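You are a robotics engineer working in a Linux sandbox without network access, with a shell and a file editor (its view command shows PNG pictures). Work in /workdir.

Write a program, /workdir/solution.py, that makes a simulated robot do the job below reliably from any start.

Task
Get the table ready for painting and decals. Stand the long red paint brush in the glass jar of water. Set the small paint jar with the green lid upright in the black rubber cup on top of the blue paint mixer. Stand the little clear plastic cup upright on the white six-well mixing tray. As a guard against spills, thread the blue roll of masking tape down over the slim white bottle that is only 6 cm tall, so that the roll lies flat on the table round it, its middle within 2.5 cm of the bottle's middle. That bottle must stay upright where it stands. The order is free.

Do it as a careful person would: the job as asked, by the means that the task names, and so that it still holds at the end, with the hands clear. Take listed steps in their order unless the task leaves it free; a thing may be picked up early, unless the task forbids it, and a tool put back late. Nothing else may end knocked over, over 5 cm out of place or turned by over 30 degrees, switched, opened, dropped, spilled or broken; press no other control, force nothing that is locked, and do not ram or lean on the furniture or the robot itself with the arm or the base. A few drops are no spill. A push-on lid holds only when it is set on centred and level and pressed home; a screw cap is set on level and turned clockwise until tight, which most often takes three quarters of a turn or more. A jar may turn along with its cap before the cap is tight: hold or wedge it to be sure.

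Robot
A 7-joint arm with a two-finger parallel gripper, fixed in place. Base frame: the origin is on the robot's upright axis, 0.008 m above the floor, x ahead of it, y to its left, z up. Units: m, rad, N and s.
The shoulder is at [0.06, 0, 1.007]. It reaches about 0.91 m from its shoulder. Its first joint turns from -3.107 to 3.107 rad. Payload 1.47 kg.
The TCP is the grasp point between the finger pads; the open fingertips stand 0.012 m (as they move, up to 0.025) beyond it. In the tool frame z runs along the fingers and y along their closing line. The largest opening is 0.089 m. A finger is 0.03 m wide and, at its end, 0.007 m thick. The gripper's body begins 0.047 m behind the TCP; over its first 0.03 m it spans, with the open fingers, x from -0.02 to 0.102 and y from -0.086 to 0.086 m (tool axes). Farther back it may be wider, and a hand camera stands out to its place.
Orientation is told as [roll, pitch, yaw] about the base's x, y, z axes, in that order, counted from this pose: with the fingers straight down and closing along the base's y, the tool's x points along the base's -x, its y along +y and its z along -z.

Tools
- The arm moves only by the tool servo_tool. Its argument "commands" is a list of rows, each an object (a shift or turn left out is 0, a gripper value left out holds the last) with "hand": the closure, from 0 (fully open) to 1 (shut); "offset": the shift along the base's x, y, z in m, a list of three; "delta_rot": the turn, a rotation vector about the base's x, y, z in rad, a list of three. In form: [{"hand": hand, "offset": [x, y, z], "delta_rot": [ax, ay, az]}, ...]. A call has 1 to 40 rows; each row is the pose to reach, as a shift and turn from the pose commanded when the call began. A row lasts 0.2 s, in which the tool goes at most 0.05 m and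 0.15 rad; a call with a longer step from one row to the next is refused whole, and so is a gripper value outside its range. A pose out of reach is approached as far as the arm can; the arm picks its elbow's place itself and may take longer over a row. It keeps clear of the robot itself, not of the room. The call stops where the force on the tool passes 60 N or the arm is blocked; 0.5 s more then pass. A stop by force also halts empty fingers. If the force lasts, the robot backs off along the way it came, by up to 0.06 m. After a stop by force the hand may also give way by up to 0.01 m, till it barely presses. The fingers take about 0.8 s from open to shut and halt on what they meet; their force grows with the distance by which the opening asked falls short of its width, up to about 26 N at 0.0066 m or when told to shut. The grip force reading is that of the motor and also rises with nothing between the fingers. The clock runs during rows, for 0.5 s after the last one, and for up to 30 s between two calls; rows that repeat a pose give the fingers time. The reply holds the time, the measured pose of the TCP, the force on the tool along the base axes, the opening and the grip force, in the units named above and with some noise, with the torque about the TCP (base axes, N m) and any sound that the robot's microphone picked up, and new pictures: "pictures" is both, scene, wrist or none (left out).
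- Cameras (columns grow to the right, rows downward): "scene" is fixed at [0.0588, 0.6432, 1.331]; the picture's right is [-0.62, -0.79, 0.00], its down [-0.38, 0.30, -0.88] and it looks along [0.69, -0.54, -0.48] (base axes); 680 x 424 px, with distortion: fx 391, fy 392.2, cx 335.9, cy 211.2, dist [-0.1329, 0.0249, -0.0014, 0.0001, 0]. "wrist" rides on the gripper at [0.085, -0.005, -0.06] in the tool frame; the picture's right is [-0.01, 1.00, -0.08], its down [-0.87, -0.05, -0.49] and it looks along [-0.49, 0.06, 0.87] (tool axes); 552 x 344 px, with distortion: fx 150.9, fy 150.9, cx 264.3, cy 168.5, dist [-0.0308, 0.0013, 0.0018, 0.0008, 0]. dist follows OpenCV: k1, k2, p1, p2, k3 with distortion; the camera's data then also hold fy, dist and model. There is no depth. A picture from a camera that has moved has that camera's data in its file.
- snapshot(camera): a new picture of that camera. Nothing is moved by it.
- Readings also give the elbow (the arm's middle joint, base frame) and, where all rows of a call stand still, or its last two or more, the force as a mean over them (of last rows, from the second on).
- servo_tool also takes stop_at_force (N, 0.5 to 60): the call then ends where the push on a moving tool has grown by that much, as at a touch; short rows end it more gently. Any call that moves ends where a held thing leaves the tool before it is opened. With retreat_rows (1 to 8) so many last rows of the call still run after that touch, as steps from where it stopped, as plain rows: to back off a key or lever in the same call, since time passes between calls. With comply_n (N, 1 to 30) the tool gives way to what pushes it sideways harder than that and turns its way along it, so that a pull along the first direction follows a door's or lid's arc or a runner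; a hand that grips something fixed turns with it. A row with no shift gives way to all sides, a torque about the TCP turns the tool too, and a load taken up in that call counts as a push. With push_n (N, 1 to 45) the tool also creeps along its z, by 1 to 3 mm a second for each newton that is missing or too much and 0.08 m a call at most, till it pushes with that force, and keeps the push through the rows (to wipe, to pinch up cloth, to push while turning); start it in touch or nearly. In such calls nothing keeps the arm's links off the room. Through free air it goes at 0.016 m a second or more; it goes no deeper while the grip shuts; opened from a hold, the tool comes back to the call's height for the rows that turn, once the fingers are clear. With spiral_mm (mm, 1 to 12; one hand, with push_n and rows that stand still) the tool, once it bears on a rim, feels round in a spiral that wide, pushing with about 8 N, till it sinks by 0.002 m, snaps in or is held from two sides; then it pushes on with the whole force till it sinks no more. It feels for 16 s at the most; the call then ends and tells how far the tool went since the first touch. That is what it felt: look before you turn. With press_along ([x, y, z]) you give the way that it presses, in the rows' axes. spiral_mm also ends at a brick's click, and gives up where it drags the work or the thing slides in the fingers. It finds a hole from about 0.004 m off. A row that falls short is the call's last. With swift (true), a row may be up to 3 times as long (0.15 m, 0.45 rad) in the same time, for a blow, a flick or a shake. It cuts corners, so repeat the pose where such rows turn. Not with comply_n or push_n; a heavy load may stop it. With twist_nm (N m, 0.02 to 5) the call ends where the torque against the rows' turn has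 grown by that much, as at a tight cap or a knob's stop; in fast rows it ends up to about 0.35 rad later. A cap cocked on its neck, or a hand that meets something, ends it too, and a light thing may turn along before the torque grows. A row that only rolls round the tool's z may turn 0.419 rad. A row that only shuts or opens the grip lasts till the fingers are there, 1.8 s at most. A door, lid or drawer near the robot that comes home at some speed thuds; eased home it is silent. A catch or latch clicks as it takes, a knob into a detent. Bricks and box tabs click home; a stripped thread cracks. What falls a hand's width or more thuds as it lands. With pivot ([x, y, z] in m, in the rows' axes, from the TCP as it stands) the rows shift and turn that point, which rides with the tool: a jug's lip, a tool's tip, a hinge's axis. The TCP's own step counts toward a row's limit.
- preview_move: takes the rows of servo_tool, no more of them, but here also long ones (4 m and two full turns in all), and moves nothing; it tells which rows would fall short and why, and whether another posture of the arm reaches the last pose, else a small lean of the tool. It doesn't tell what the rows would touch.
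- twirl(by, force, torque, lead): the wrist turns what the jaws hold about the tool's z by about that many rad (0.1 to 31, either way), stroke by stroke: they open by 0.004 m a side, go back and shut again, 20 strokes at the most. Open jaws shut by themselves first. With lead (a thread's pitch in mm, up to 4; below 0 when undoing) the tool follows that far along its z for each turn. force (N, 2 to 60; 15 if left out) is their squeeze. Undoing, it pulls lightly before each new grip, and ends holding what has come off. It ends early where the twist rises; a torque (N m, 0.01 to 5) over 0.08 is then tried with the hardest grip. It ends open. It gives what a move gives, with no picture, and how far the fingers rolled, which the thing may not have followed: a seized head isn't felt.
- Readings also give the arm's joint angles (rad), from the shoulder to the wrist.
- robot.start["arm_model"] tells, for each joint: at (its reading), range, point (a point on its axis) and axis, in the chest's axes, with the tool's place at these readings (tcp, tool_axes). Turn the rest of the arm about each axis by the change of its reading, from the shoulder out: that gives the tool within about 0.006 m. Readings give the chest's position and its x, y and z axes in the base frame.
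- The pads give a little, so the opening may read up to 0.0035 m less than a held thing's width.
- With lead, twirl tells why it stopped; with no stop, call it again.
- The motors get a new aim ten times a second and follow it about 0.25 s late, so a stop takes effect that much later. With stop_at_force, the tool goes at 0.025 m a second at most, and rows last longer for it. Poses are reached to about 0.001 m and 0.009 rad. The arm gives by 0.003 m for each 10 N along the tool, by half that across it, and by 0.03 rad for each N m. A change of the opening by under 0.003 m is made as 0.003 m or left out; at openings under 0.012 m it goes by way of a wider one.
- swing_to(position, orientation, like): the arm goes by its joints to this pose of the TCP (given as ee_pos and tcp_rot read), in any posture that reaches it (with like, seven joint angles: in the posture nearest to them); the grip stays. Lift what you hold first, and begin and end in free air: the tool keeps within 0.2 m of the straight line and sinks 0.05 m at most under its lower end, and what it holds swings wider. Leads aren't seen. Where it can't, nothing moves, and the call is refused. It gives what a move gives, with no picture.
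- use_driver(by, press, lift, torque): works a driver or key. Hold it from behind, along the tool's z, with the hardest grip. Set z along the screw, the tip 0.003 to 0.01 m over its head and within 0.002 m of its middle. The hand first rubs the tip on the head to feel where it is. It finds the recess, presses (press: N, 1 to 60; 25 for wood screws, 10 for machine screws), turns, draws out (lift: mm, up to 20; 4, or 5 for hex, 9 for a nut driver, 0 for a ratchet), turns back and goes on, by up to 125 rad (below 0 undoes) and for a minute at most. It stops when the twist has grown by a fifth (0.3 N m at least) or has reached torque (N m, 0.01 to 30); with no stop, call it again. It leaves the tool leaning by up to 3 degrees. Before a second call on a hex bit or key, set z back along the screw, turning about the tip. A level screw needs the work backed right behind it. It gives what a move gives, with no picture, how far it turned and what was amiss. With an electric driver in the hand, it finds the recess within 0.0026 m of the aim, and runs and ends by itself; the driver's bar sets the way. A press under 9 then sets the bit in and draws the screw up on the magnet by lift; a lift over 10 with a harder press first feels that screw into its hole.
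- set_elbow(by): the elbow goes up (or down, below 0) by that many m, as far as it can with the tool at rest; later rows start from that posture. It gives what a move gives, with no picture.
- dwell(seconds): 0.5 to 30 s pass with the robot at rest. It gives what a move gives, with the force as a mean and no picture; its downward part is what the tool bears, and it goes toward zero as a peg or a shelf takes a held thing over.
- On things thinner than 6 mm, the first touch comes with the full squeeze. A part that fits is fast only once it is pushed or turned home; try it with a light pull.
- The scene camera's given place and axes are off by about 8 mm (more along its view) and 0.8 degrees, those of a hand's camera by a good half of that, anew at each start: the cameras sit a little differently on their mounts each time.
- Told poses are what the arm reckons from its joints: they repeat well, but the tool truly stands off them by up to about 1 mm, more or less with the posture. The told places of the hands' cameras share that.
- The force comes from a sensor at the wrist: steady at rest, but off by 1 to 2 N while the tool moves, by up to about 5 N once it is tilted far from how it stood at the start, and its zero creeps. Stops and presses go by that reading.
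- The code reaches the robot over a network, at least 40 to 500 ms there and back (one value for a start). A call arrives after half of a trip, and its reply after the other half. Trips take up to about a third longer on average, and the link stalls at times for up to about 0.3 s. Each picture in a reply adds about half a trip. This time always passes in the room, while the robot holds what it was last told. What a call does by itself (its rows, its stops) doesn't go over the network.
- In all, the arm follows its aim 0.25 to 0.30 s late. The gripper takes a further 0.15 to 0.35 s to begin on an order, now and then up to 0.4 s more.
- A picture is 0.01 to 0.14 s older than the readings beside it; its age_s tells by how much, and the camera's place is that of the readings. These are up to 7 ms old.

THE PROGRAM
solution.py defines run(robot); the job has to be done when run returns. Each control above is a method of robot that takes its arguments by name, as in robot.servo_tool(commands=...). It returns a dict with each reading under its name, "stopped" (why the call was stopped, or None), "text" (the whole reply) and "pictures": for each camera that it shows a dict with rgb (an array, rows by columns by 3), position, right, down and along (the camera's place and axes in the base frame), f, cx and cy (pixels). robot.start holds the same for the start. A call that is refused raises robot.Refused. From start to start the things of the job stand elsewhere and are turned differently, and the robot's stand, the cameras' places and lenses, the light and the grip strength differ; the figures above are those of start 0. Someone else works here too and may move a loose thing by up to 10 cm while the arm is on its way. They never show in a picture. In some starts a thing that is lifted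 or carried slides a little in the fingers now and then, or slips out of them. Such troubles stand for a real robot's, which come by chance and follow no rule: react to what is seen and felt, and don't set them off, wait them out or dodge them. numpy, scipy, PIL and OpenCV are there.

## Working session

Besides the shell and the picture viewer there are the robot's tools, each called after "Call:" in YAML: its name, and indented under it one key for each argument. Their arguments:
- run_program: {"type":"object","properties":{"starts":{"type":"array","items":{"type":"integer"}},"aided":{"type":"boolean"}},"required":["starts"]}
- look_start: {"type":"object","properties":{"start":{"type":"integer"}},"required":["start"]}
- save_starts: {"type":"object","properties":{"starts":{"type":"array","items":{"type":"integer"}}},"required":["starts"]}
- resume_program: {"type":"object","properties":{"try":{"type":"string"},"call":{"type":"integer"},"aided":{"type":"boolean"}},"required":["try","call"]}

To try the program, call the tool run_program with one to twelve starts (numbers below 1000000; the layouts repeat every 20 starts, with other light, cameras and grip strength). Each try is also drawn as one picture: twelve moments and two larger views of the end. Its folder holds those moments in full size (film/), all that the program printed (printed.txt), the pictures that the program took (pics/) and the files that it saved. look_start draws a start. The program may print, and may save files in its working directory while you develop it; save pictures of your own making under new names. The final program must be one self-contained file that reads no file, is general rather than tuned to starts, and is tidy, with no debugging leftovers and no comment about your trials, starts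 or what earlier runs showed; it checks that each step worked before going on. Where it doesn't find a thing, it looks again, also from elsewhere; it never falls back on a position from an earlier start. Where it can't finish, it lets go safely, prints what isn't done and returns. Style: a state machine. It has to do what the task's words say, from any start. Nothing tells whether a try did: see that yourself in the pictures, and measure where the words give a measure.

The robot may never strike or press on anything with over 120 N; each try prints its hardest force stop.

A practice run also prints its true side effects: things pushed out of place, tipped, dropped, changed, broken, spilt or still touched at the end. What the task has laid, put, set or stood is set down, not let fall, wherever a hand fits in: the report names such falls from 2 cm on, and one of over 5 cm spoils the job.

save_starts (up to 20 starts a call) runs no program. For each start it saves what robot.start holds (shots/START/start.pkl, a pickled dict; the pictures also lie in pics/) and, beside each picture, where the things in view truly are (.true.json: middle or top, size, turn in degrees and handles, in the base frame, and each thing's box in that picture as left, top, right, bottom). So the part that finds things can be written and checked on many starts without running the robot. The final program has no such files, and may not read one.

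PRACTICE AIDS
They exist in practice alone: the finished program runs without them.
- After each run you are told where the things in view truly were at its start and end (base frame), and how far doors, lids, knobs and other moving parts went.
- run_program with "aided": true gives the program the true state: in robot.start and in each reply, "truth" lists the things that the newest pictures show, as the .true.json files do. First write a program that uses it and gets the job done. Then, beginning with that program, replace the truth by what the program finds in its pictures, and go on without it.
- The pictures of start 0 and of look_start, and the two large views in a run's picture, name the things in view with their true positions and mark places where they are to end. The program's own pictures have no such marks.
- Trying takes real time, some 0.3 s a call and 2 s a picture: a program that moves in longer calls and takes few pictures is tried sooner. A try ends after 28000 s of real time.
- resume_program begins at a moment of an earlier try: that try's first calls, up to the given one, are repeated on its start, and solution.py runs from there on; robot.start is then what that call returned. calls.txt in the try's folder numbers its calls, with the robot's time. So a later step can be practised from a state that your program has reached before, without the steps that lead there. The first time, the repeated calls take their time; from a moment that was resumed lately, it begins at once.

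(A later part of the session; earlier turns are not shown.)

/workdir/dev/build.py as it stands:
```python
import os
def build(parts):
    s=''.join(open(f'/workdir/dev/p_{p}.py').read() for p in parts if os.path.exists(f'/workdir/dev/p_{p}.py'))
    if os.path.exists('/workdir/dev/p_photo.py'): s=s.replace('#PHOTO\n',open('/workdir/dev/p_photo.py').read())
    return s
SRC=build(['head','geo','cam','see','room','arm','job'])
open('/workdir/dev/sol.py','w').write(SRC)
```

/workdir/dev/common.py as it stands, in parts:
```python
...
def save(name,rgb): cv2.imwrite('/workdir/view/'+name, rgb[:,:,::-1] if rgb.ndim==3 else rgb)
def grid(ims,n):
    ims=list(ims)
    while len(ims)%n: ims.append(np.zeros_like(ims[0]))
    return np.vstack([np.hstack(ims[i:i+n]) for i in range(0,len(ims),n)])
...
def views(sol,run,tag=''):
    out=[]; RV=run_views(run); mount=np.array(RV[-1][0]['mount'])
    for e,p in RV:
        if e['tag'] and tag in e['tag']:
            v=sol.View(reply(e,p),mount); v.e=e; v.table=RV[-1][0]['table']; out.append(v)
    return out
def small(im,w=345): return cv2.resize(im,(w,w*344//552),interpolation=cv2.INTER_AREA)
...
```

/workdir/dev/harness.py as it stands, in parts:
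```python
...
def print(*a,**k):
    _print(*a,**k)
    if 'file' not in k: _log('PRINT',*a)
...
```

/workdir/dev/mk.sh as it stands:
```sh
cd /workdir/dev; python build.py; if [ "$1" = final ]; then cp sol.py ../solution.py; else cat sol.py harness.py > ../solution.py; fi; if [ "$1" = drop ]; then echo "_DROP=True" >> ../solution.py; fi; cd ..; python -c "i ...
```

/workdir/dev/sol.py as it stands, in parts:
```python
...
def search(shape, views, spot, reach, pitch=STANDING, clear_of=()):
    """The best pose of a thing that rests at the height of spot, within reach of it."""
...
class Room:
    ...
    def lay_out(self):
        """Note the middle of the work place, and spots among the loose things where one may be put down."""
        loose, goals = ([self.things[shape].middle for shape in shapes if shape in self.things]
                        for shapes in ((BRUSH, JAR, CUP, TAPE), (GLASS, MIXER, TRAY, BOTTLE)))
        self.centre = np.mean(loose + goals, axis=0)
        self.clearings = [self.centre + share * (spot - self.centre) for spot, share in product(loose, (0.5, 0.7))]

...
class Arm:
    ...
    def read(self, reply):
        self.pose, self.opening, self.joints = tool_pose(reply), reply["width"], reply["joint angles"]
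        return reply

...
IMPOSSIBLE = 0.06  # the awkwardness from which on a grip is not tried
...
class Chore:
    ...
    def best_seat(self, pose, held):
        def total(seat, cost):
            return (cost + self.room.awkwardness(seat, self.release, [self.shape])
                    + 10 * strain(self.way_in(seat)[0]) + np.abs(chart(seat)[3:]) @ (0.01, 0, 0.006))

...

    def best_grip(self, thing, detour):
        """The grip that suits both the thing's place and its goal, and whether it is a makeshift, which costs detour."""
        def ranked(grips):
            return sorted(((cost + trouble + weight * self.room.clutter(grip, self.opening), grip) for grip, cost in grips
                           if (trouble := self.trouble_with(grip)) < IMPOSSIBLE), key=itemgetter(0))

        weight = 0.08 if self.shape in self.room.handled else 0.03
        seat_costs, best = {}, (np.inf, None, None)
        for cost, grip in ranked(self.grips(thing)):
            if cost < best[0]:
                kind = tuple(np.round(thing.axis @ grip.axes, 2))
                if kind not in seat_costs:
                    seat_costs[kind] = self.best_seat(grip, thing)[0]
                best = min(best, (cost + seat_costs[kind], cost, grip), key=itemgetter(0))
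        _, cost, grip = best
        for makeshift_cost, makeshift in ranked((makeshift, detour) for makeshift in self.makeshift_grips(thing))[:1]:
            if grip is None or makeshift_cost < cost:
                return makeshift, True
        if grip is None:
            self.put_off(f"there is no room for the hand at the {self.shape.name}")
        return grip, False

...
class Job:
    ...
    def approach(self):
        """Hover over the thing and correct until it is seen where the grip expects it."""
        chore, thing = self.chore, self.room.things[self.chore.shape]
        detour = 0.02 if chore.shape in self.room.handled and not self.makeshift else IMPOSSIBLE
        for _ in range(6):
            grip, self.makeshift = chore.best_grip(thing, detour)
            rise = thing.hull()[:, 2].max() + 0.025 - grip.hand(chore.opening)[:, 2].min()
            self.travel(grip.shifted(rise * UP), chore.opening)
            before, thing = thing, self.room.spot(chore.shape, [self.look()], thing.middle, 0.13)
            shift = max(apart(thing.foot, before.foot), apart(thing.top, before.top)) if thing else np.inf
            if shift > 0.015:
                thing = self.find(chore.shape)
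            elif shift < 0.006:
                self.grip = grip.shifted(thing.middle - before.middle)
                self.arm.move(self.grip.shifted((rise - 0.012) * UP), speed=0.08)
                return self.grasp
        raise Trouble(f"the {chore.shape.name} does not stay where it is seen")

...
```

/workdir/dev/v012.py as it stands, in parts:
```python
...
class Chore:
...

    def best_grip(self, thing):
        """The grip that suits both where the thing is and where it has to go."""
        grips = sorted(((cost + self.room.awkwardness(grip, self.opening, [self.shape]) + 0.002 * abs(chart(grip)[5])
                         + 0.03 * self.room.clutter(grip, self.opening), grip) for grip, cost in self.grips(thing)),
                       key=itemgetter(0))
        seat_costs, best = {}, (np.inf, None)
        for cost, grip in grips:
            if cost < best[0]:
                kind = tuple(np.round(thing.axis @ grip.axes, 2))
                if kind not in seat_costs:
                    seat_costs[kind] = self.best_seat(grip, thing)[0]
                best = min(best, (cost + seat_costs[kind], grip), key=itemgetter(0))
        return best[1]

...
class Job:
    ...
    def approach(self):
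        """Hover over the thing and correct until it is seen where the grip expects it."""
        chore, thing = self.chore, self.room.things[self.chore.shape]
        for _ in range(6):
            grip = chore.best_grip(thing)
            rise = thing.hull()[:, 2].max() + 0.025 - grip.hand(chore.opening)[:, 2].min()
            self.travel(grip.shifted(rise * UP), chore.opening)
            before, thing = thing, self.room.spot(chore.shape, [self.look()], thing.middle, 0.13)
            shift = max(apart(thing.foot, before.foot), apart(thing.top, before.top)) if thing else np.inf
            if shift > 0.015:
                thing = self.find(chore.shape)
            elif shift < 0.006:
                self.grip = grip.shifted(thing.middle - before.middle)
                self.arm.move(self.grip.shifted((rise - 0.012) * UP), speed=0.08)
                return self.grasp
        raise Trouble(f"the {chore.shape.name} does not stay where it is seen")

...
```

Call:
run_program:
  starts: [34,35,36,37,38,39,40,41,42,43]
  aided: true

```text
start 34: the program ran to its end; ended at 281 s after 137 calls; force stops 0; side effects: none; picture: runs/016_start34/film.png
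truly, at the start (base frame, m): paint brush middle [0.451, 0.083, 0.757], turned -36.0 degrees; rinsing jar middle [0.792, 0.091, 0.795], turned -40.0 degrees; paint jar middle [0.574, 0.114, 0.775], turned -37.0 degrees; rubber cup of the mixer top [0.672, 0.035, 0.837], turned -39.0 degrees; mixing cup middle [0.319, 0.177, 0.773], turned -32.0 degrees; six-well mixing tray middle [0.593, 0.571, 0.759], turned -46.0 degrees; masking tape middle [0.455, 0.26, 0.767], turned -39.0 degrees; white work table top [0.238, 0.549, 0.754], turned -39.0 degrees; decal solution bottle middle [0.576, 0.252, 0.785], turned -39.0 degrees; brush cap middle [0.251, 0.469, 0.793], turned 25.0 degrees; front seat base middle [0.287, 0.286, 0.76], turned 23.0 degrees; front seat base middle [0.254, 0.349, 0.76], turned 58.0 degrees; half-round file middle [0.214, 0.365, 0.759], turned -83.0 degrees; sprue nippers middle [0.306, 0.365, 0.761], turned -39.0 degrees; nipper handle middle [0.338, 0.354, 0.761], turned to -0.0 degrees (shut 0.0, open 19.0); cement bottle middle [0.251, 0.469, 0.783], turned 25.0 degrees
truly, at the end (base frame, m): paint brush middle [0.81, 0.09, 0.829], turned 175.0 degrees; rinsing jar middle [0.792, 0.091, 0.795], turned -40.0 degrees; paint jar middle [0.67, 0.035, 0.857], turned -49.0 degrees; rubber cup of the mixer top [0.672, 0.035, 0.837], turned -39.0 degrees; mixing cup middle [0.58, 0.585, 0.783], turned 123.0 degrees; six-well mixing tray middle [0.593, 0.571, 0.759], turned -46.0 degrees; masking tape middle [0.583, 0.235, 0.767], turned -65.0 degrees; white work table top [0.238, 0.549, 0.754], turned -39.0 degrees; decal solution bottle middle [0.576, 0.252, 0.785], turned -39.0 degrees; model seat middle [0.403, 0.327, 0.767], turned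 138.0 degrees; front seat base middle [0.287, 0.286, 0.76], turned 23.0 degrees; model seat middle [0.419, 0.344, 0.767], turned 131.0 degrees; bottle cap middle [0.576, 0.252, 0.812], turned -39.0 degrees; seat painting stick middle [0.409, 0.335, 0.755], turned 45.0 degrees; nipper handle middle [0.338, 0.354, 0.761], turned to -0.0 degrees (shut 0.0, open 19.0); model seat middle [0.435, 0.36, 0.767], turned 136.0 degrees
truly, parts that move: nipper handle turns from 0 (shut) to 19 (open) degrees: -0 at the start, -0 to -0 on the way, -0 at the end; leaf of the pointed tweezers turns from 0 (shut) to 1 (open) degrees: -0 at the start, -0 to -0 on the way, -0 at the end; mixer cup slides from 0 (shut) to 4 (open) mm: -0 at the start, -0 to 0.3 on the way, -0 at the end; mixer switch turns from -14 (shut) to 14 (open) degrees: -14 at the start, -14 to -14 on the way, -14 at the end; desk lamp switch slides from 0 (shut) to 2 (open) mm: -0 at the start, -0 to -0 on the way, -0 at the end

start 35: the program ran to its end; ended at 279 s after 132 calls; force stops 0; side effects: none; picture: runs/016_start35/film.png
truly, at the start (base frame, m): paint brush middle [0.298, -0.249, 0.77], turned 115.0 degrees; rinsing jar middle [0.516, -0.546, 0.807], turned -92.0 degrees; paint jar middle [0.392, -0.35, 0.787], turned -77.0 degrees; rubber cup of the mixer top [0.396, -0.482, 0.849], turned -90.0 degrees; mixing cup middle [0.405, -0.297, 0.785], turned 110.0 degrees; six-well mixing tray middle [0.709, -0.062, 0.771], turned -107.0 degrees; masking tape middle [0.436, -0.172, 0.779], turned -90.0 degrees; white work table top [0.526, 0.178, 0.766], turned -90.0 degrees; decal solution bottle middle [0.506, -0.272, 0.797], turned -90.0 degrees; front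 seat base middle [0.352, -0.024, 0.772], turned -28.0 degrees; nipper handle middle [0.437, -0.022, 0.773], turned to -0.0 degrees (shut 0.0, open 19.0); sprue nippers middle [0.425, 0.01, 0.773], turned -90.0 degrees; brush cap middle [0.472, 0.118, 0.805], turned -26.0 degrees; model seat middle [0.479, -0.091, 0.779], turned 80.0 degrees; seat painting stick middle [0.466, -0.09, 0.767], turned -6.0 degrees; front seat base middle [0.38, 0.041, 0.772], turned 7.0 degrees
truly, at the end (base frame, m): paint brush middle [0.525, -0.561, 0.841], turned 123.0 degrees; rinsing jar middle [0.516, -0.546, 0.807], turned -92.0 degrees; paint jar middle [0.396, -0.481, 0.87], turned -42.0 degrees; rubber cup of the mixer top [0.396, -0.482, 0.849], turned -90.0 degrees; mixing cup middle [0.714, -0.046, 0.795], turned -166.0 degrees; six-well mixing tray middle [0.709, -0.062, 0.771], turned -107.0 degrees; masking tape middle [0.495, -0.284, 0.779], turned -116.0 degrees; white work table top [0.526, 0.178, 0.766], turned -90.0 degrees; decal solution bottle middle [0.506, -0.272, 0.797], turned -90.0 degrees; bottle cap middle [0.506, -0.272, 0.824], turned -90.0 degrees; jar lid middle [0.396, -0.481, 0.887], turned -42.0 degrees; mixer cup middle [0.396, -0.482, 0.848], slid to -0.0 (shut 0.0, open 0.004); model seat middle [0.456, -0.089, 0.779], turned 87.0 degrees; model seat middle [0.479, -0.091, 0.779], turned 80.0 degrees; seat painting stick middle [0.466, -0.09, 0.767], turned -6.0 degrees; model seat middle [0.502, -0.094, 0.779], turned 85.0 degrees
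truly, parts that move: nipper handle turns from 0 (shut) to 19 (open) degrees: -0 at the start, -0 to -0 on the way, -0 at the end; mixer cup slides from 0 (shut) to 4 (open) mm: -0 at the start, -0 to 0.2 on the way, -0 at the end; mixer switch turns from -14 (shut) to 14 (open) degrees: -14 at the start, -14 to -14 on the way, -14 at the end; desk lamp switch slides from 0 (shut) to 2 (open) mm: -0 at the start, -0 to -0 on the way, -0 at the end

start 36: the program ran to its end; ended at 276 s after 132 calls; force stops 0; side effects: none; picture: runs/016_start36/film.png
truly, at the start (base frame, m): paint brush middle [0.214, 0.337, 0.772], turned -167.0 degrees; rinsing jar middle [0.5, 0.561, 0.81], turned 21.0 degrees; paint jar middle [0.325, 0.436, 0.79], turned -12.0 degrees; rubber cup of the mixer top [0.454, 0.429, 0.852], turned 5.0 degrees; mixing cup middle [0.084, 0.337, 0.788], turned -166.0 degrees; six-well mixing tray middle [0.095, 0.684, 0.774], turned 15.0 degrees; masking tape middle [0.142, 0.44, 0.781], turned 5.0 degrees; white work table top [-0.215, 0.498, 0.769], turned 5.0 degrees; decal solution bottle middle [0.235, 0.519, 0.8], turned 5.0 degrees; brush cap middle [-0.149, 0.449, 0.808], turned 69.0 degrees; nipper handle middle [-0.007, 0.428, 0.776], turned to -0.0 degrees (shut 0.0, open 19.0); model seat middle [0.058, 0.453, 0.782], turned -178.0 degrees; sprue nippers middle [-0.038, 0.413, 0.776], turned 5.0 degrees; model seat middle [0.058, 0.476, 0.782], turned 175.0 degrees; model seat middle [0.058, 0.499, 0.782], turned -180.0 degrees; seat painting stick middle [0.058, 0.463, 0.77], turned 89.0 degrees
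truly, at the end (base frame, m): paint brush middle [0.514, 0.573, 0.844], turned -139.0 degrees; rinsing jar middle [0.5, 0.561, 0.81], turned 21.0 degrees; paint jar middle [0.454, 0.428, 0.872], turned -24.0 degrees; rubber cup of the mixer top [0.454, 0.429, 0.852], turned 5.0 degrees; mixing cup middle [0.113, 0.689, 0.798], turned 134.0 degrees; six-well mixing tray middle [0.095, 0.684, 0.774], turned 15.0 degrees; masking tape middle [0.248, 0.515, 0.781], turned 4.0 degrees; white work table top [-0.215, 0.498, 0.769], turned 5.0 degrees; decal solution bottle middle [0.235, 0.52, 0.8], turned 5.0 degrees; bottle cap middle [0.235, 0.52, 0.827], turned 5.0 degrees; jar lid middle [0.454, 0.428, 0.89], turned -24.0 degrees; mixer cup middle [0.454, 0.429, 0.851], slid to -0.0 (shut 0.0, open 0.004); model seat middle [0.058, 0.453, 0.782], turned -178.0 degrees; model seat middle [0.058, 0.476, 0.782], turned 175.0 degrees; seat painting stick middle [0.058, 0.463, 0.77], turned 89.0 degrees; paint mixer middle [0.454, 0.429, 0.806], turned 5.0 degrees
truly, parts that move: nipper handle turns from 0 (shut) to 19 (open) degrees: -0 at the start, -0 to -0 on the way, -0 at the end; mixer cup slides from 0 (shut) to 4 (open) mm: -0 at the start, -0 to 0.4 on the way, -0 at the end; mixer switch turns from -14 (shut) to 14 (open) degrees: -14 at the start, -14 to -14 on the way, -14 at the end; desk lamp switch slides from 0 (shut) to 2 (open) mm: -0 at the start, -0 to -0 on the way, -0 at the end

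start 37: the program ran to its end; ended at 291 s after 135 calls; force stops 0; side effects: none; picture: runs/016_start37/film.png
truly, at the start (base frame, m): paint brush middle [0.464, 0.118, 0.773], turned -44.0 degrees; rinsing jar middle [0.809, 0.056, 0.811], turned -50.0 degrees; paint jar middle [0.589, 0.108, 0.79], turned -37.0 degrees; rubber cup of the mixer top [0.665, 0.009, 0.853], turned -43.0 degrees; mixing cup middle [0.323, 0.225, 0.789], turned -155.0 degrees; six-well mixing tray middle [0.545, 0.5, 0.775], turned 148.0 degrees; masking tape middle [0.464, 0.248, 0.783], turned -43.0 degrees; white work table top [0.267, 0.551, 0.77], turned -43.0 degrees; decal solution bottle middle [0.585, 0.232, 0.8], turned -43.0 degrees; mixer cup middle [0.665, 0.009, 0.852], slid to -0.0 (shut 0.0, open 0.004); jar lid middle [0.589, 0.108, 0.808], turned -37.0 degrees; paint mixer middle [0.665, 0.009, 0.806], turned -43.0 degrees
truly, at the end (base frame, m): paint brush middle [0.827, 0.058, 0.844], turned -177.0 degrees; rinsing jar middle [0.809, 0.056, 0.811], turned -50.0 degrees; paint jar middle [0.663, 0.009, 0.873], turned -49.0 degrees; rubber cup of the mixer top [0.665, 0.009, 0.853], turned -43.0 degrees; mixing cup middle [0.532, 0.511, 0.799], turned -95.0 degrees; six-well mixing tray middle [0.545, 0.5, 0.775], turned 148.0 degrees; masking tape middle [0.594, 0.214, 0.783], turned -42.0 degrees; white work table top [0.267, 0.551, 0.77], turned -43.0 degrees; decal solution bottle middle [0.585, 0.232, 0.8], turned -43.0 degrees; bottle cap middle [0.585, 0.232, 0.828], turned -43.0 degrees; jar lid middle [0.663, 0.009, 0.891], turned -49.0 degrees; mixer cup middle [0.665, 0.009, 0.852], slid to -0.0 (shut 0.0, open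 0.004); model seat middle [0.417, 0.319, 0.782], turned 134.0 degrees; front seat base middle [0.299, 0.286, 0.775], turned 19.0 degrees; model seat middle [0.434, 0.334, 0.782], turned 127.0 degrees; seat painting stick middle [0.424, 0.325, 0.771], turned 41.0 degrees
truly, parts that move: mixer cup slides from 0 (shut) to 4 (open) mm: -0 at the start, -0 to 0.1 on the way, -0 at the end; mixer switch turns from -14 (shut) to 14 (open) degrees: -14 at the start, -14 to -14 on the way, -14 at the end; nipper handle turns from 0 (shut) to 19 (open) degrees: -0 at the start, -0 to -0 on the way, -0 at the end; desk lamp switch slides from 0 (shut) to 2 (open) mm: -0 at the start, -0 to -0 on the way, -0 at the end

start 38: the program ran to its end; ended at 340 s after 144 calls; force stops 0; side effects: none; picture: runs/016_start38/film.png
truly, at the start (base frame, m): paint brush middle [0.292, 0.311, 0.761], turned -15.0 degrees; rinsing jar middle [0.558, 0.494, 0.799], turned 14.0 degrees; paint jar middle [0.367, 0.374, 0.779], turned -17.0 degrees; rubber cup of the mixer top [0.488, 0.367, 0.841], turned -2.0 degrees; mixing cup middle [0.159, 0.312, 0.777], turned -90.0 degrees; six-well mixing tray middle [0.128, 0.721, 0.763], turned 162.0 degrees; masking tape middle [0.18, 0.418, 0.77], turned -2.0 degrees; white work table top [-0.166, 0.522, 0.758], turned -2.0 degrees; decal solution bottle middle [0.283, 0.484, 0.789], turned -2.0 degrees; brush cap middle [-0.107, 0.465, 0.797], turned 62.0 degrees; cement bottle middle [-0.107, 0.465, 0.787], turned 62.0 degrees; sprue nippers middle [-0.002, 0.415, 0.765], turned -2.0 degrees; front seat base middle [-0.034, 0.37, 0.764], turned 95.0 degrees; nipper handle middle [0.03, 0.425, 0.765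], turned to -0.0 degrees (shut 0.0, open 19.0); spare wheel carrier middle [-0.089, 0.403, 0.762], turned -2.0 degrees; half-round file middle [-0.076, 0.359, 0.763], turned -46.0 degrees
truly, at the end (base frame, m): paint brush middle [0.573, 0.504, 0.833], turned -145.0 degrees; rinsing jar middle [0.558, 0.494, 0.799], turned 14.0 degrees; paint jar middle [0.488, 0.366, 0.862], turned -29.0 degrees; rubber cup of the mixer top [0.488, 0.367, 0.841], turned -2.0 degrees; mixing cup middle [0.147, 0.716, 0.787], turned 20.0 degrees; six-well mixing tray middle [0.128, 0.721, 0.763], turned 162.0 degrees; masking tape middle [0.293, 0.475, 0.77], turned -53.0 degrees; white work table top [-0.166, 0.522, 0.758], turned -2.0 degrees; decal solution bottle middle [0.283, 0.484, 0.789], turned -2.0 degrees; bottle cap middle [0.283, 0.484, 0.816], turned -2.0 degrees; jar lid middle [0.488, 0.366, 0.879], turned -29.0 degrees; mixer cup middle [0.488, 0.367, 0.84], slid to -0.0 (shut 0.0, open 0.004); model seat middle [0.098, 0.441, 0.771], turned 175.0 degrees; paint mixer middle [0.488, 0.367, 0.795], turned -2.0 degrees; model seat middle [0.101, 0.464, 0.771], turned 168.0 degrees; seat painting stick middle [0.099, 0.451, 0.759], turned 82.0 degrees
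truly, parts that move: nipper handle turns from 0 (shut) to 19 (open) degrees: -0 at the start, -0 to -0 on the way, -0 at the end; mixer cup slides from 0 (shut) to 4 (open) mm: -0 at the start, -0 to 0.7 on the way, -0 at the end; mixer switch turns from -14 (shut) to 14 (open) degrees: -14 at the start, -14 to -14 on the way, -14 at the end; desk lamp switch slides from 0 (shut) to 2 (open) mm: -0 at the start, -0 to -0 on the way, -0 at the end

start 39: the program ran to its end; ended at 283 s after 138 calls; force stops 0; side effects: none; picture: runs/016_start39/film.png
truly, at the start (base frame, m): paint brush middle [0.368, 0.173, 0.764], turned 141.0 degrees; rinsing jar middle [0.781, -0.011, 0.802], turned -46.0 degrees; paint jar middle [0.549, 0.059, 0.782], turned -59.0 degrees; rubber cup of the mixer top [0.636, -0.045, 0.844], turned -51.0 degrees; mixing cup middle [0.518, 0.109, 0.78], turned 111.0 degrees; six-well mixing tray middle [0.688, 0.376, 0.766], turned 42.0 degrees; masking tape middle [0.472, 0.222, 0.774], turned -51.0 degrees; white work table top [0.322, 0.55, 0.761], turned -51.0 degrees; decal solution bottle middle [0.589, 0.188, 0.792], turned -51.0 degrees; brush cap middle [0.318, 0.469, 0.8], turned 13.0 degrees; nipper handle middle [0.379, 0.339, 0.768], turned to -0.0 degrees (shut 0.0, open 19.0); sprue nippers middle [0.35, 0.356, 0.768], turned -51.0 degrees; cement bottle middle [0.318, 0.469, 0.79], turned 13.0 degrees; front seat base middle [0.295, 0.352, 0.767], turned 46.0 degrees; model seat middle [0.436, 0.298, 0.774], turned 126.0 degrees; model seat middle [0.455, 0.311, 0.774], turned 119.0 degrees
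truly, at the end (base frame, m): paint brush middle [0.799, -0.017, 0.836], turned 165.0 degrees; rinsing jar middle [0.781, -0.011, 0.802], turned -46.0 degrees; paint jar middle [0.634, -0.045, 0.865], turned -11.0 degrees; rubber cup of the mixer top [0.636, -0.045, 0.844], turned -51.0 degrees; mixing cup middle [0.701, 0.389, 0.79], turned 86.0 degrees; six-well mixing tray middle [0.688, 0.376, 0.766], turned 42.0 degrees; masking tape middle [0.591, 0.172, 0.774], turned -66.0 degrees; white work table top [0.322, 0.55, 0.761], turned -51.0 degrees; decal solution bottle middle [0.589, 0.188, 0.792], turned -51.0 degrees; bottle cap middle [0.589, 0.188, 0.819], turned -51.0 degrees; jar lid middle [0.634, -0.045, 0.882], turned -11.0 degrees; mixer cup middle [0.636, -0.045, 0.843], slid to -0.0 (shut 0.0, open 0.004); model seat middle [0.436, 0.298, 0.774], turned 126.0 degrees; paint mixer middle [0.636, -0.045, 0.798], turned -51.0 degrees; model seat middle [0.455, 0.311, 0.774], turned 119.0 degrees; seat painting stick middle [0.444, 0.304, 0.762], turned 33.0 degrees
truly, parts that move: nipper handle turns from 0 (shut) to 19 (open) degrees: -0 at the start, -0 to -0 on the way, -0 at the end; leaf of the pointed tweezers turns from 0 (shut) to 1 (open) degrees: -0 at the start, -0 to -0 on the way, -0 at the end; mixer cup slides from 0 (shut) to 4 (open) mm: -0 at the start, -0 to 0.6 on the way, -0 at the end; mixer switch turns from -14 (shut) to 14 (open) degrees: -14 at the start, -14 to -14 on the way, -14 at the end; desk lamp switch slides from 0 (shut) to 2 (open) mm: -0 at the start, -0 to -0 on the way, -0 at the end

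start 40: the program ran to its end; ended at 320 s after 154 calls; force stops 0; side effects: none; picture: runs/016_start40/film.png
truly, at the start (base frame, m): paint brush middle [0.379, 0.068, 0.755], turned 138.0 degrees; rinsing jar middle [0.735, 0.018, 0.793], turned -60.0 degrees; paint jar middle [0.535, 0.076, 0.772], turned -59.0 degrees; rubber cup of the mixer top [0.607, -0.027, 0.835], turned -49.0 degrees; mixing cup middle [0.335, 0.191, 0.771], turned 68.0 degrees; six-well mixing tray middle [0.665, 0.458, 0.757], turned -132.0 degrees; masking tape middle [0.433, 0.232, 0.764], turned -49.0 degrees; decal solution bottle middle [0.551, 0.203, 0.782], turned -49.0 degrees; mixer cup middle [0.607, -0.027, 0.834], slid to -0.0 (shut 0.0, open 0.004); mixer switch middle [0.58, -0.09, 0.784], turned to -14.0 degrees (shut -14.0, open 14.0); paint mixer plug middle [0.782, -0.137, 0.892], turned -139.0 degrees; paint mixer middle [0.607, -0.027, 0.788], turned -49.0 degrees; jar lid middle [0.535, 0.076, 0.79], turned -59.0 degrees; paint mixer cord middle [0.74, -0.098, 0.781]
truly, at the end (base frame, m): paint brush middle [0.753, 0.016, 0.826], turned 172.0 degrees; rinsing jar middle [0.735, 0.018, 0.793], turned -60.0 degrees; paint jar middle [0.605, -0.026, 0.855], turned -71.0 degrees; rubber cup of the mixer top [0.607, -0.027, 0.835], turned -49.0 degrees; mixing cup middle [0.677, 0.471, 0.781], turned -64.0 degrees; six-well mixing tray middle [0.665, 0.458, 0.757], turned -132.0 degrees; masking tape middle [0.557, 0.189, 0.764], turned -87.0 degrees; white work table top [0.27, 0.555, 0.752], turned -49.0 degrees; decal solution bottle middle [0.551, 0.203, 0.782], turned -49.0 degrees; bottle cap middle [0.551, 0.203, 0.81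], turned -49.0 degrees; model seat middle [0.413, 0.319, 0.765], turned 127.0 degrees; model seat middle [0.432, 0.332, 0.765], turned 120.0 degrees; seat painting stick middle [0.421, 0.325, 0.753], turned 34.0 degrees; front seat base middle [0.273, 0.288, 0.757], turned 13.0 degrees; jar lid middle [0.525, 0.34, 0.79], turned -34.0 degrees; model seat middle [0.451, 0.345, 0.765], turned 125.0 degrees
truly, parts that move: mixer cup slides from 0 (shut) to 4 (open) mm: -0 at the start, -0 to 0.2 on the way, -0 at the end; mixer switch turns from -14 (shut) to 14 (open) degrees: -14 at the start, -14 to -14 on the way, -14 at the end; nipper handle turns from 0 (shut) to 19 (open) degrees: -0 at the start, -0 to -0 on the way, -0 at the end; leaf of the pointed tweezers turns from 0 (shut) to 1 (open) degrees: -0 at the start, -0 to -0 on the way, -0 at the end; desk lamp switch slides from 0 (shut) to 2 (open) mm: -0 at the start, -0 to -0 on the way, -0 at the end

start 41: the program ran to its end; ended at 28 s after 16 calls; force stops 0; side effects: none; picture: runs/016_start41/film.png
truly, at the start (base frame, m): paint brush middle [0.546, -0.085, 0.767], turned 140.0 degrees; rinsing jar middle [0.822, -0.023, 0.805], turned -58.0 degrees; paint jar middle [0.603, 0.053, 0.784], turned -62.0 degrees; rubber cup of the mixer top [0.674, -0.061, 0.847], turned -48.0 degrees; mixing cup middle [0.435, 0.103, 0.783], turned 158.0 degrees; six-well mixing tray middle [0.724, 0.414, 0.769], turned 169.0 degrees; masking tape middle [0.496, 0.196, 0.776], turned -48.0 degrees; white work table top [0.327, 0.515, 0.764], turned -48.0 degrees; decal solution bottle middle [0.615, 0.169, 0.794], turned -48.0 degrees; mixer switch middle [0.649, -0.124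, 0.796], turned to -14.0 degrees (shut -14.0, open 14.0); mixer cup middle [0.674, -0.061, 0.846], slid to -0.0 (shut 0.0, open 0.004); paint mixer middle [0.674, -0.061, 0.8], turned -48.0 degrees
truly, at the end (base frame, m): paint brush middle [0.546, -0.085, 0.767], turned 140.0 degrees; rinsing jar middle [0.822, -0.023, 0.805], turned -58.0 degrees; paint jar middle [0.603, 0.053, 0.784], turned -62.0 degrees; rubber cup of the mixer top [0.674, -0.061, 0.847], turned -48.0 degrees; mixing cup middle [0.435, 0.103, 0.783], turned 158.0 degrees; six-well mixing tray middle [0.724, 0.414, 0.769], turned 169.0 degrees; masking tape middle [0.496, 0.196, 0.776], turned -48.0 degrees; decal solution bottle middle [0.615, 0.169, 0.794], turned -48.0 degrees; spray button middle [-0.142, -0.545, 0.962], slid to -0.0 (shut 0.0, open 0.003); grey primer spray can middle [-0.142, -0.545, 0.881], turned -48.0 degrees; jar lid middle [-0.071, -0.385, 0.718], turned -138.0 degrees; jar lid middle [-0.127, -0.449, 0.718], turned -124.0 degrees; paint jar middle [-0.127, -0.449, 0.701], turned -124.0 degrees; paints drawer middle [-0.124, -0.533, 0.704], slid to 0.0509 (shut 0.0, open 0.34); jar lid middle [-0.197, -0.499, 0.718], turned -110.0 degrees
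truly, parts that move: mixer switch turns from -14 (shut) to 14 (open) degrees: -14 at the start, -14 to -14 on the way, -14 at the end; mixer cup slides from 0 (shut) to 4 (open) mm: -0 at the start, -0 to -0 on the way, -0 at the end; paints drawer slides from 0 (shut) to 340 (open) mm: 50.9 at the start, 50.9 to 50.9 on the way, 50.9 at the end; spray button slides from 0 (shut) to 3 (open) mm: -0 at the start, -0 to -0 on the way, -0 at the end
survey: the arm fell short
Not done: the brush is not in the glass jar.
Not done: the paint jar is not in the mixer's cup.
Not done: the plastic cup is not on the mixing tray.
Not done: the masking tape is not round the white bottle.

start 42: the program ran to its end; ended at 682 s after 317 calls; force stops 0; side effects: none; picture: runs/016_start42/film.png
truly, at the start (base frame, m): paint brush middle [0.315, -0.249, 0.765], turned 80.0 degrees; rinsing jar middle [0.481, -0.598, 0.803], turned -95.0 degrees; paint jar middle [0.37, -0.401, 0.782], turned -108.0 degrees; rubber cup of the mixer top [0.361, -0.521, 0.845], turned -93.0 degrees; mixing cup middle [0.283, -0.144, 0.78], turned -140.0 degrees; six-well mixing tray middle [0.692, -0.207, 0.767], turned -90.0 degrees; masking tape middle [0.418, -0.214, 0.774], turned -93.0 degrees; white work table top [0.528, 0.131, 0.762], turned -93.0 degrees; decal solution bottle middle [0.482, -0.317, 0.792], turned -93.0 degrees; brush cap middle [0.47, 0.073, 0.8], turned -29.0 degrees; cement bottle middle [0.47, 0.073, 0.791], turned -29.0 degrees; sprue nippers middle [0.418, -0.032, 0.768], turned -93.0 degrees; nipper handle middle [0.428, -0.064, 0.768], turned to -0.0 degrees (shut 0.0, open 19.0); spare wheel carrier middle [0.408, 0.055,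 0.765], turned -93.0 degrees; front seat base middle [0.374, 0.002, 0.767], turned 4.0 degrees; half-round file middle [0.364, 0.043, 0.766], turned -137.0 degrees
truly, at the end (base frame, m): paint brush middle [0.344, -0.381, 0.764], turned 113.0 degrees; rinsing jar middle [0.481, -0.598, 0.803], turned -95.0 degrees; paint jar middle [0.361, -0.52, 0.865], turned -119.0 degrees; rubber cup of the mixer top [0.361, -0.521, 0.844], turned -93.0 degrees; mixing cup middle [0.692, -0.188, 0.79], turned 26.0 degrees; six-well mixing tray middle [0.692, -0.207, 0.767], turned -90.0 degrees; masking tape middle [0.493, -0.304, 0.774], turned -62.0 degrees; white work table top [0.528, 0.131, 0.762], turned -93.0 degrees; decal solution bottle middle [0.482, -0.317, 0.792], turned -93.0 degrees; bottle cap middle [0.482, -0.317, 0.82], turned -93.0 degrees; jar lid middle [0.361, -0.52, 0.882], turned -119.0 degrees; model seat middle [0.443, -0.132, 0.774], turned 84.0 degrees; model seat middle [0.465, -0.136, 0.774], turned 77.0 degrees; seat painting stick middle [0.453, -0.134, 0.763], turned -9.0 degrees; mixer cup middle [0.361, -0.521, 0.843], slid to -0.0 (shut 0.0, open 0.004); model seat middle [0.488, -0.14, 0.774], turned 82.0 degrees
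truly, parts that move: nipper handle turns from 0 (shut) to 19 (open) degrees: -0 at the start, -0 to -0 on the way, -0 at the end; leaf of the pointed tweezers turns from 0 (shut) to 1 (open) degrees: -0 at the start, -0 to -0 on the way, -0 at the end; mixer cup slides from 0 (shut) to 4 (open) mm: -0 at the start, -0 to 0.3 on the way, -0 at the end; mixer switch turns from -14 (shut) to 14 (open) degrees: -14 at the start, -14 to -14 on the way, -14 at the end; desk lamp switch slides from 0 (shut) to 2 (open) mm: -0 at the start, -0 to -0 on the way, -0 at the end
lift: stopped in row 2: the held thing left the tool; the commanded pose is now the measured one
set_down: the arm fell short
put_back: the arm fell short
set_down: the arm fell short
put_back: the arm fell short
put_back: stopped in row 5: the held thing left the tool; the commanded pose is now the measured one
set_down: the arm fell short
put_back: the arm fell short
Not done: the brush is not in the glass jar.

start 43: the program ran to its end; ended at 319 s after 133 calls; force stops 0; side effects: none; picture: runs/016_start43/film.png
truly, at the start (base frame, m): paint brush middle [0.507, 0.094, 0.77], turned -28.0 degrees; rinsing jar middle [0.811, 0.102, 0.808], turned -49.0 degrees; paint jar middle [0.574, 0.141, 0.788], turned -46.0 degrees; rubber cup of the mixer top [0.678, 0.051, 0.85], turned -40.0 degrees; mixing cup middle [0.409, 0.182, 0.786], turned 67.0 degrees; six-well mixing tray middle [0.594, 0.492, 0.772], turned -147.0 degrees; masking tape middle [0.466, 0.281, 0.78], turned -40.0 degrees; decal solution bottle middle [0.588, 0.27, 0.798], turned -40.0 degrees; mixer cup middle [0.678, 0.051, 0.849], slid to -0.0 (shut 0.0, open 0.004); jar lid middle [0.574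, 0.141, 0.805], turned -46.0 degrees
truly, at the end (base frame, m): paint brush middle [0.829, 0.103, 0.842], turned 179.0 degrees; rinsing jar middle [0.811, 0.102, 0.808], turned -49.0 degrees; paint jar middle [0.676, 0.051, 0.871], turned -57.0 degrees; rubber cup of the mixer top [0.678, 0.051, 0.85], turned -40.0 degrees; mixing cup middle [0.579, 0.482, 0.796], turned 45.0 degrees; six-well mixing tray middle [0.594, 0.492, 0.772], turned -147.0 degrees; masking tape middle [0.577, 0.284, 0.78], turned -3.0 degrees; white work table top [0.256, 0.575, 0.767], turned -40.0 degrees; decal solution bottle middle [0.588, 0.27, 0.798], turned -40.0 degrees; bottle cap middle [0.588, 0.27, 0.825], turned -40.0 degrees; jar lid middle [0.676, 0.051, 0.888], turned -57.0 degrees; mixer cup middle [0.678, 0.051, 0.849], slid to -0.0 (shut 0.0, open 0.004); model seat middle [0.416, 0.349, 0.78], turned 137.0 degrees; front seat base middle [0.3, 0.311, 0.773], turned 22.0 degrees; seat painting stick middle [0.423, 0.356, 0.768], turned 44.0 degrees; model seat middle [0.432, 0.365, 0.78], turned 130.0 degrees
truly, parts that move: mixer cup slides from 0 (shut) to 4 (open) mm: -0 at the start, -0 to 0.3 on the way, -0 at the end; mixer switch turns from -14 (shut) to 14 (open) degrees: -14 at the start, -14 to -14 on the way, -14 at the end; nipper handle turns from 0 (shut) to 19 (open) degrees: -0 at the start, -0 to -0 on the way, -0 at the end; desk lamp switch slides from 0 (shut) to 2 (open) mm: -0 at the start, -0 to -0 on the way, -0 at the end
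```

```bash
cd /workdir/dev; cat > ed.py <<'E'
def sub(f,*pairs):
    p=f'/workdir/dev/{f}.py'; s=open(p).read()
    for a,b in zip(pairs[::2],pairs[1::2]):
        assert s.count(a)==1,(s.count(a),a)
        s=s.replace(a,b)
    open(p,'w').write(s)
def between(f,a,b,new):
    p=f'/workdir/dev/{f}.py'; s=open(p).read(); assert s.count(a)==1,(s.count(a),a)
    i=s.index(a); j=s.index(b,i+1); open(p,'w').write(s[:i]+new+s[j:])
E
python - <<'E'
from ed import *
sub('p_job','''    def best_grip(self, thing):
        """The grip that suits both where the thing is and where it has to go, and whether it is a makeshift."""
''','''    def best_grip(self, thing, detour):
        """The grip that suits both the thing's place and its goal, and whether it is a makeshift, which costs detour."""
''','''        weight, detour = (0.08, 0.015) if self.shape in self.room.handled else (0.03, 0.04)
''','''        weight = 0.08 if self.shape in self.room.handled else 0.03
''','chore.best_grip(thing)','chore.best_grip(thing, detour)',
'''        for _ in range(6):
''','''        detour = 0.02 if chore.shape in self.room.handled and not self.makeshift else IMPOSSIBLE
        for _ in range(6):
''','(0.01, 0, 0.002)','(0.01, 0, 0.006)')
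sub('p_room','[(spot + other) / 2 for spot, other in combinations([self.centre, self.centre, *loose], 2)]','[self.centre + share * (spot - self.centre) for spot, share in product(loose, (0.5, 0.7))]')
E
sh mk.sh; c(){ sed 's/ F=.*q=/ q=/; s/servo t=[0-9.]* //; s/, /,/g; s/cpu=.*//; s/^ *//' | cut -c1-135; }; head -30 ../runs/016_start41/out.txt | grep -v PIC | c; echo; sed -n '/STATE lift/,$p' ../runs/016_start42/out.txt | grep -v "PIC\|seat\|weak" | c | sed -n '1,48p'
```

```text
1351 dev/sol.py
STATE survey: 
#1 swing t=3.5 p=[0.3585,-0.2354,0.997] q=[-0.6,-0.6,-0.0,2.6,-0.0,0.8,0.0]   
#2 p=[0.3586,-0.2354,0.9972] q=[-0.6,-0.6,-0.0,2.6,-0.0,0.8,0.0]   
#4 p=[0.2425,-0.3327,0.9971] q=[-0.9,-0.6,-0.2,2.6,-0.1,0.8,0.1]   
#6 p=[0.427,-0.0995,0.9967] q=[-0.4,-0.6,0.1,2.6,0.1,0.8,-0.1]   
calibrate None
#8 p=[0.4338,0.0693,0.997] q=[-0.1,-0.6,0.2,2.6,0.2,0.8,-0.2]   
#10 p=[0.3992,-0.1715,0.9973] q=[-0.5,-0.6,0.0,2.6,0.0,0.8,-0.0]   
#12 p=[0.3054,-0.2898,0.997] q=[-0.8,-0.6,-0.1,2.6,-0.1,0.8,0.1]   
#14 p=[0.0803,-0.38,0.9971] q=[-1.0,-0.6,-0.4,2.6,-0.4,0.8,0.3]   
calibrate ([1.7,-0.9,-0.0,-3.5,-3.7,5.0],0.7933)
weak masking tape s=0.34 m=[0.4955,0.1816,0.8055] tilt=0 yaw=0 sc=0.93 ERR=[-0.0,-14.0,30.0] ttilt=0
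spot masking tape None
spot paint mixer None
#16 p=[0.0608,-0.3784,0.9968] q=[-1.0,-0.7,-0.5,2.6,-0.5,0.9,0.4]   
PRINT survey: the arm fell short
STATE finish: 
MEM 226
PRINT Not done: the brush is not in the glass jar.
PRINT Not done: the paint jar is not in the mixer's cup.
PRINT Not done: the plastic cup is not on the mixing tray.
PRINT Not done: the masking tape is not round the white bottle.

STATE lift:paint brush 
#33 p=[0.3107,-0.2773,0.8164] q=[-0.9,-0.0,0.0,2.6,-0.0,0.6,0.9]  stopped in row 2: the held thing left the tool; the commanded pose is
PRINT lift: stopped in row 2: the held thing left the tool; the commanded pose is now the measured one
STATE recover:paint brush 
STATE let_go:paint brush 
#34 p=[0.3106,-0.2772,0.8163] q=[-0.9,-0.0,0.0,2.6,-0.0,0.6,0.9]   
#35 p=[0.3106,-0.2768,0.8968] q=[-0.9,-0.2,0.0,2.5,0.0,0.9,0.9]   
STATE choose:paint brush 
STATE locate:paint brush 
#36 p=[0.4163,-0.5558,0.9219] q=[-1.0,0.4,-0.0,1.8,0.0,0.5,-0.0]   
#38 p=[0.3664,-0.3021,0.9019] q=[-0.8,-0.1,0.0,2.4,-0.0,0.7,-0.0]   
#39 swing t=96.2 p=[0.3838,-0.3198,0.9316] q=[-0.8,-0.2,0.0,2.8,-0.0,-0.3,0.0]   
#40 p=[0.3854,-0.3919,0.9224] q=[-0.8,0.0,-0.0,2.7,0.0,-0.5,0.0]   
spot  glass jar s=0.85 m=[0.4837,-0.5994,0.8028] tilt=0 yaw=0 sc=1.00 ERR=[3.0,-1.0,-0.0] ttilt=0
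in_place None
#42 p=[0.3834,-0.3196,0.9313] q=[-0.8,-0.2,-0.0,2.8,-0.0,-0.3,0.0]   
#43 swing t=103.7 p=[0.3659,-0.3018,0.9019] q=[-0.8,-0.1,-0.0,2.4,-0.0,0.7,0.0]   
#44 p=[0.2781,-0.2485,0.9212] q=[-0.8,-0.6,-0.1,2.8,-0.0,0.8,0.0]   
#46 p=[0.3329,-0.1848,0.9219] q=[-0.6,-0.6,0.0,2.8,0.0,0.8,-0.0]   
spot  paint brush s=0.88 m=[0.311,-0.2486,0.7648] tilt=90 yaw=80 sc=1.00 ERR=[1.0,1.0,1.0] ttilt=90
STATE approach:paint brush 
grip [0.306,-0.279,0.787,0.0,0.0,-0.892] False awk=0.000 clut=0.01
#48 p=[0.3057,-0.2795,0.8182] q=[-0.9,-0.1,0.1,2.6,0.0,0.6,0.9]   
spot  paint brush s=0.91 m=[0.3099,-0.2496,0.7648] tilt=90 yaw=80 sc=1.00 ERR=[-0.0,0.0,1.0] ttilt=90
#50 p=[0.3046,-0.2797,0.8049] q=[-0.9,-0.0,0.1,2.6,-0.0,0.6,0.9]   
STATE grasp:paint brush 
#51 p=[0.305,-0.2802,0.7954] q=[-0.9,0.0,0.1,2.6,0.0,0.5,0.9]   
#52 p=[0.3049,-0.2804,0.7871] q=[-0.9,0.0,0.1,2.6,0.0,0.5,0.9]  stopped in row 7: the force on the tool changed by as much as was asked
#53 p=[0.3048,-0.2804,0.7871] q=[-0.9,0.0,0.1,2.6,0.0,0.5,0.9]   
#54 p=[0.3045,-0.2805,0.7868] q=[-0.9,0.0,0.1,2.6,0.0,0.5,0.9]   
STATE lift:paint brush 
#55 p=[0.3047,-0.2803,0.817] q=[-0.9,-0.0,0.1,2.6,0.0,0.6,0.9]   
inspect paint brush s=0.00 m=[0.3096,-0.2492,0.7947] tilt=90 yaw=80 sc=1.00 ERR=[-0.0,-0.0,1.0] ttilt=89 in tool [-0.0314,0.0,0.0217] [
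STATE align:paint brush 
#57 p=[0.3665,-0.3019,0.9016] q=[-0.8,-0.1,0.0,2.4,-0.0,0.7,0.0]   
#58 swing t=130.2 p=[0.3837,-0.3199,0.932] q=[-0.8,-0.2,-0.0,2.8,0.0,-0.3,-0.0]   
#59 p=[0.4012,-0.4532,0.9923] q=[-2.5,-1.0,1.8,2.3,1.1,-0.1,0.1]   
inspect paint brush s=0.00 m=[0.4019,-0.4617,0.9551] tilt=158 yaw=93 sc=1.00 ERR=[-0.0,0.0,0.0] ttilt=89 in tool [-0.0314,0.0,0.0217] [
spot  glass jar s=0.80 m=[0.481,-0.6012,0.8031] tilt=0 yaw=0 sc=1.00 ERR=[-0.0,-3.0,0.0] ttilt=0
STATE set_down:paint brush 
#61 p=[0.4902,-0.6168,0.9931] q=[-3.1,-1.5,1.6,1.7,2.3,0.6,-1.0]   
#62 p=[0.4909,-0.6168,0.9881] q=[-3.1,-1.6,1.5,1.7,2.4,0.7,-0.9]   
PRINT set_down: the arm fell short
STATE recover:paint brush 
STATE put_back:paint brush 
#63 p=[0.3153,-0.365,0.9891] q=[-2.1,-1.5,1.4,2.8,2.4,0.8,-1.1]   
PRINT put_back: the arm fell short
STATE lower:paint brush 
```

```bash
cd /workdir/dev; cat > flips.py <<'E'
import re,sys,glob,numpy as np
for r in sorted(glob.glob(f'../runs/{sys.argv[1]}_*')):
    prev=None; st=''
    for l in open(r+'/out.txt'):
        if l.startswith('STATE'): st=l[6:].split(' cpu')[0].replace('paint ','').replace('plastic ','').replace('masking ','')
        m=re.search(r'#(\d+).* p=(\[.*?\]).*q=(\[.*?\])',l)
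        if m:
            q=eval(m[3]); p=eval(m[2])
            if max(abs(q[2]),abs(q[4]))>1.05 and max(abs(prev[2]),abs(prev[4]))<=1.05: print(r[17:],st,m[1],'r=%.2f'%np.hypot(p[0]-.06,p[1]),str(prev[1:6]).replace(' ',''),str(q[1:6]).replace(' ',''))
            prev=q
E
python flips.py 016 | grep -v "^42" ; python - <<'E'
import build,sol
from common import *
V=views(sol,'016_start41'); save('s.png',grid([small(v.rgb,400) for v in V[:6]],3))
E
```

```text
34 align:brush 38 r=0.57 [-0.2,-0.1,2.8,0.1,-0.3] [0.5,0.2,1.9,1.5,-1.1]
35 align:brush 37 r=0.55 [-0.2,-0.0,2.8,-0.0,-0.2] [-1.0,1.7,2.4,0.8,-0.1]
36 align:brush 37 r=0.55 [-0.3,-0.0,2.8,0.0,-0.2] [0.4,0.4,2.0,1.4,-1.2]
37 align:brush 38 r=0.59 [-0.3,-0.0,2.8,0.1,-0.2] [-0.7,1.9,2.4,0.8,-0.4]
38 align:brush 37 r=0.54 [-0.2,0.0,2.8,-0.0,-0.3] [0.4,0.2,2.1,1.5,-1.1]
38 approach:cup 83 r=0.30 [-0.6,0.4,2.7,0.3,1.0] [-0.4,1.1,2.6,0.1,1.0]
38 choose:cup 101 r=0.38 [0.9,0.9,1.4,-0.9,0.8] [0.9,2.3,2.5,-0.8,1.1]
39 align:brush 43 r=0.56 [-0.2,-0.0,2.8,0.1,-0.3] [-1.2,1.6,2.3,0.9,0.1]
40 align:brush 57 r=0.50 [-0.2,-0.0,2.8,0.0,-0.3] [0.3,0.0,2.4,1.3,-1.0]
43 align:brush 39 r=0.59 [-0.3,-0.0,2.8,-0.0,-0.2] [-1.2,1.7,2.2,0.8,0.1]
```

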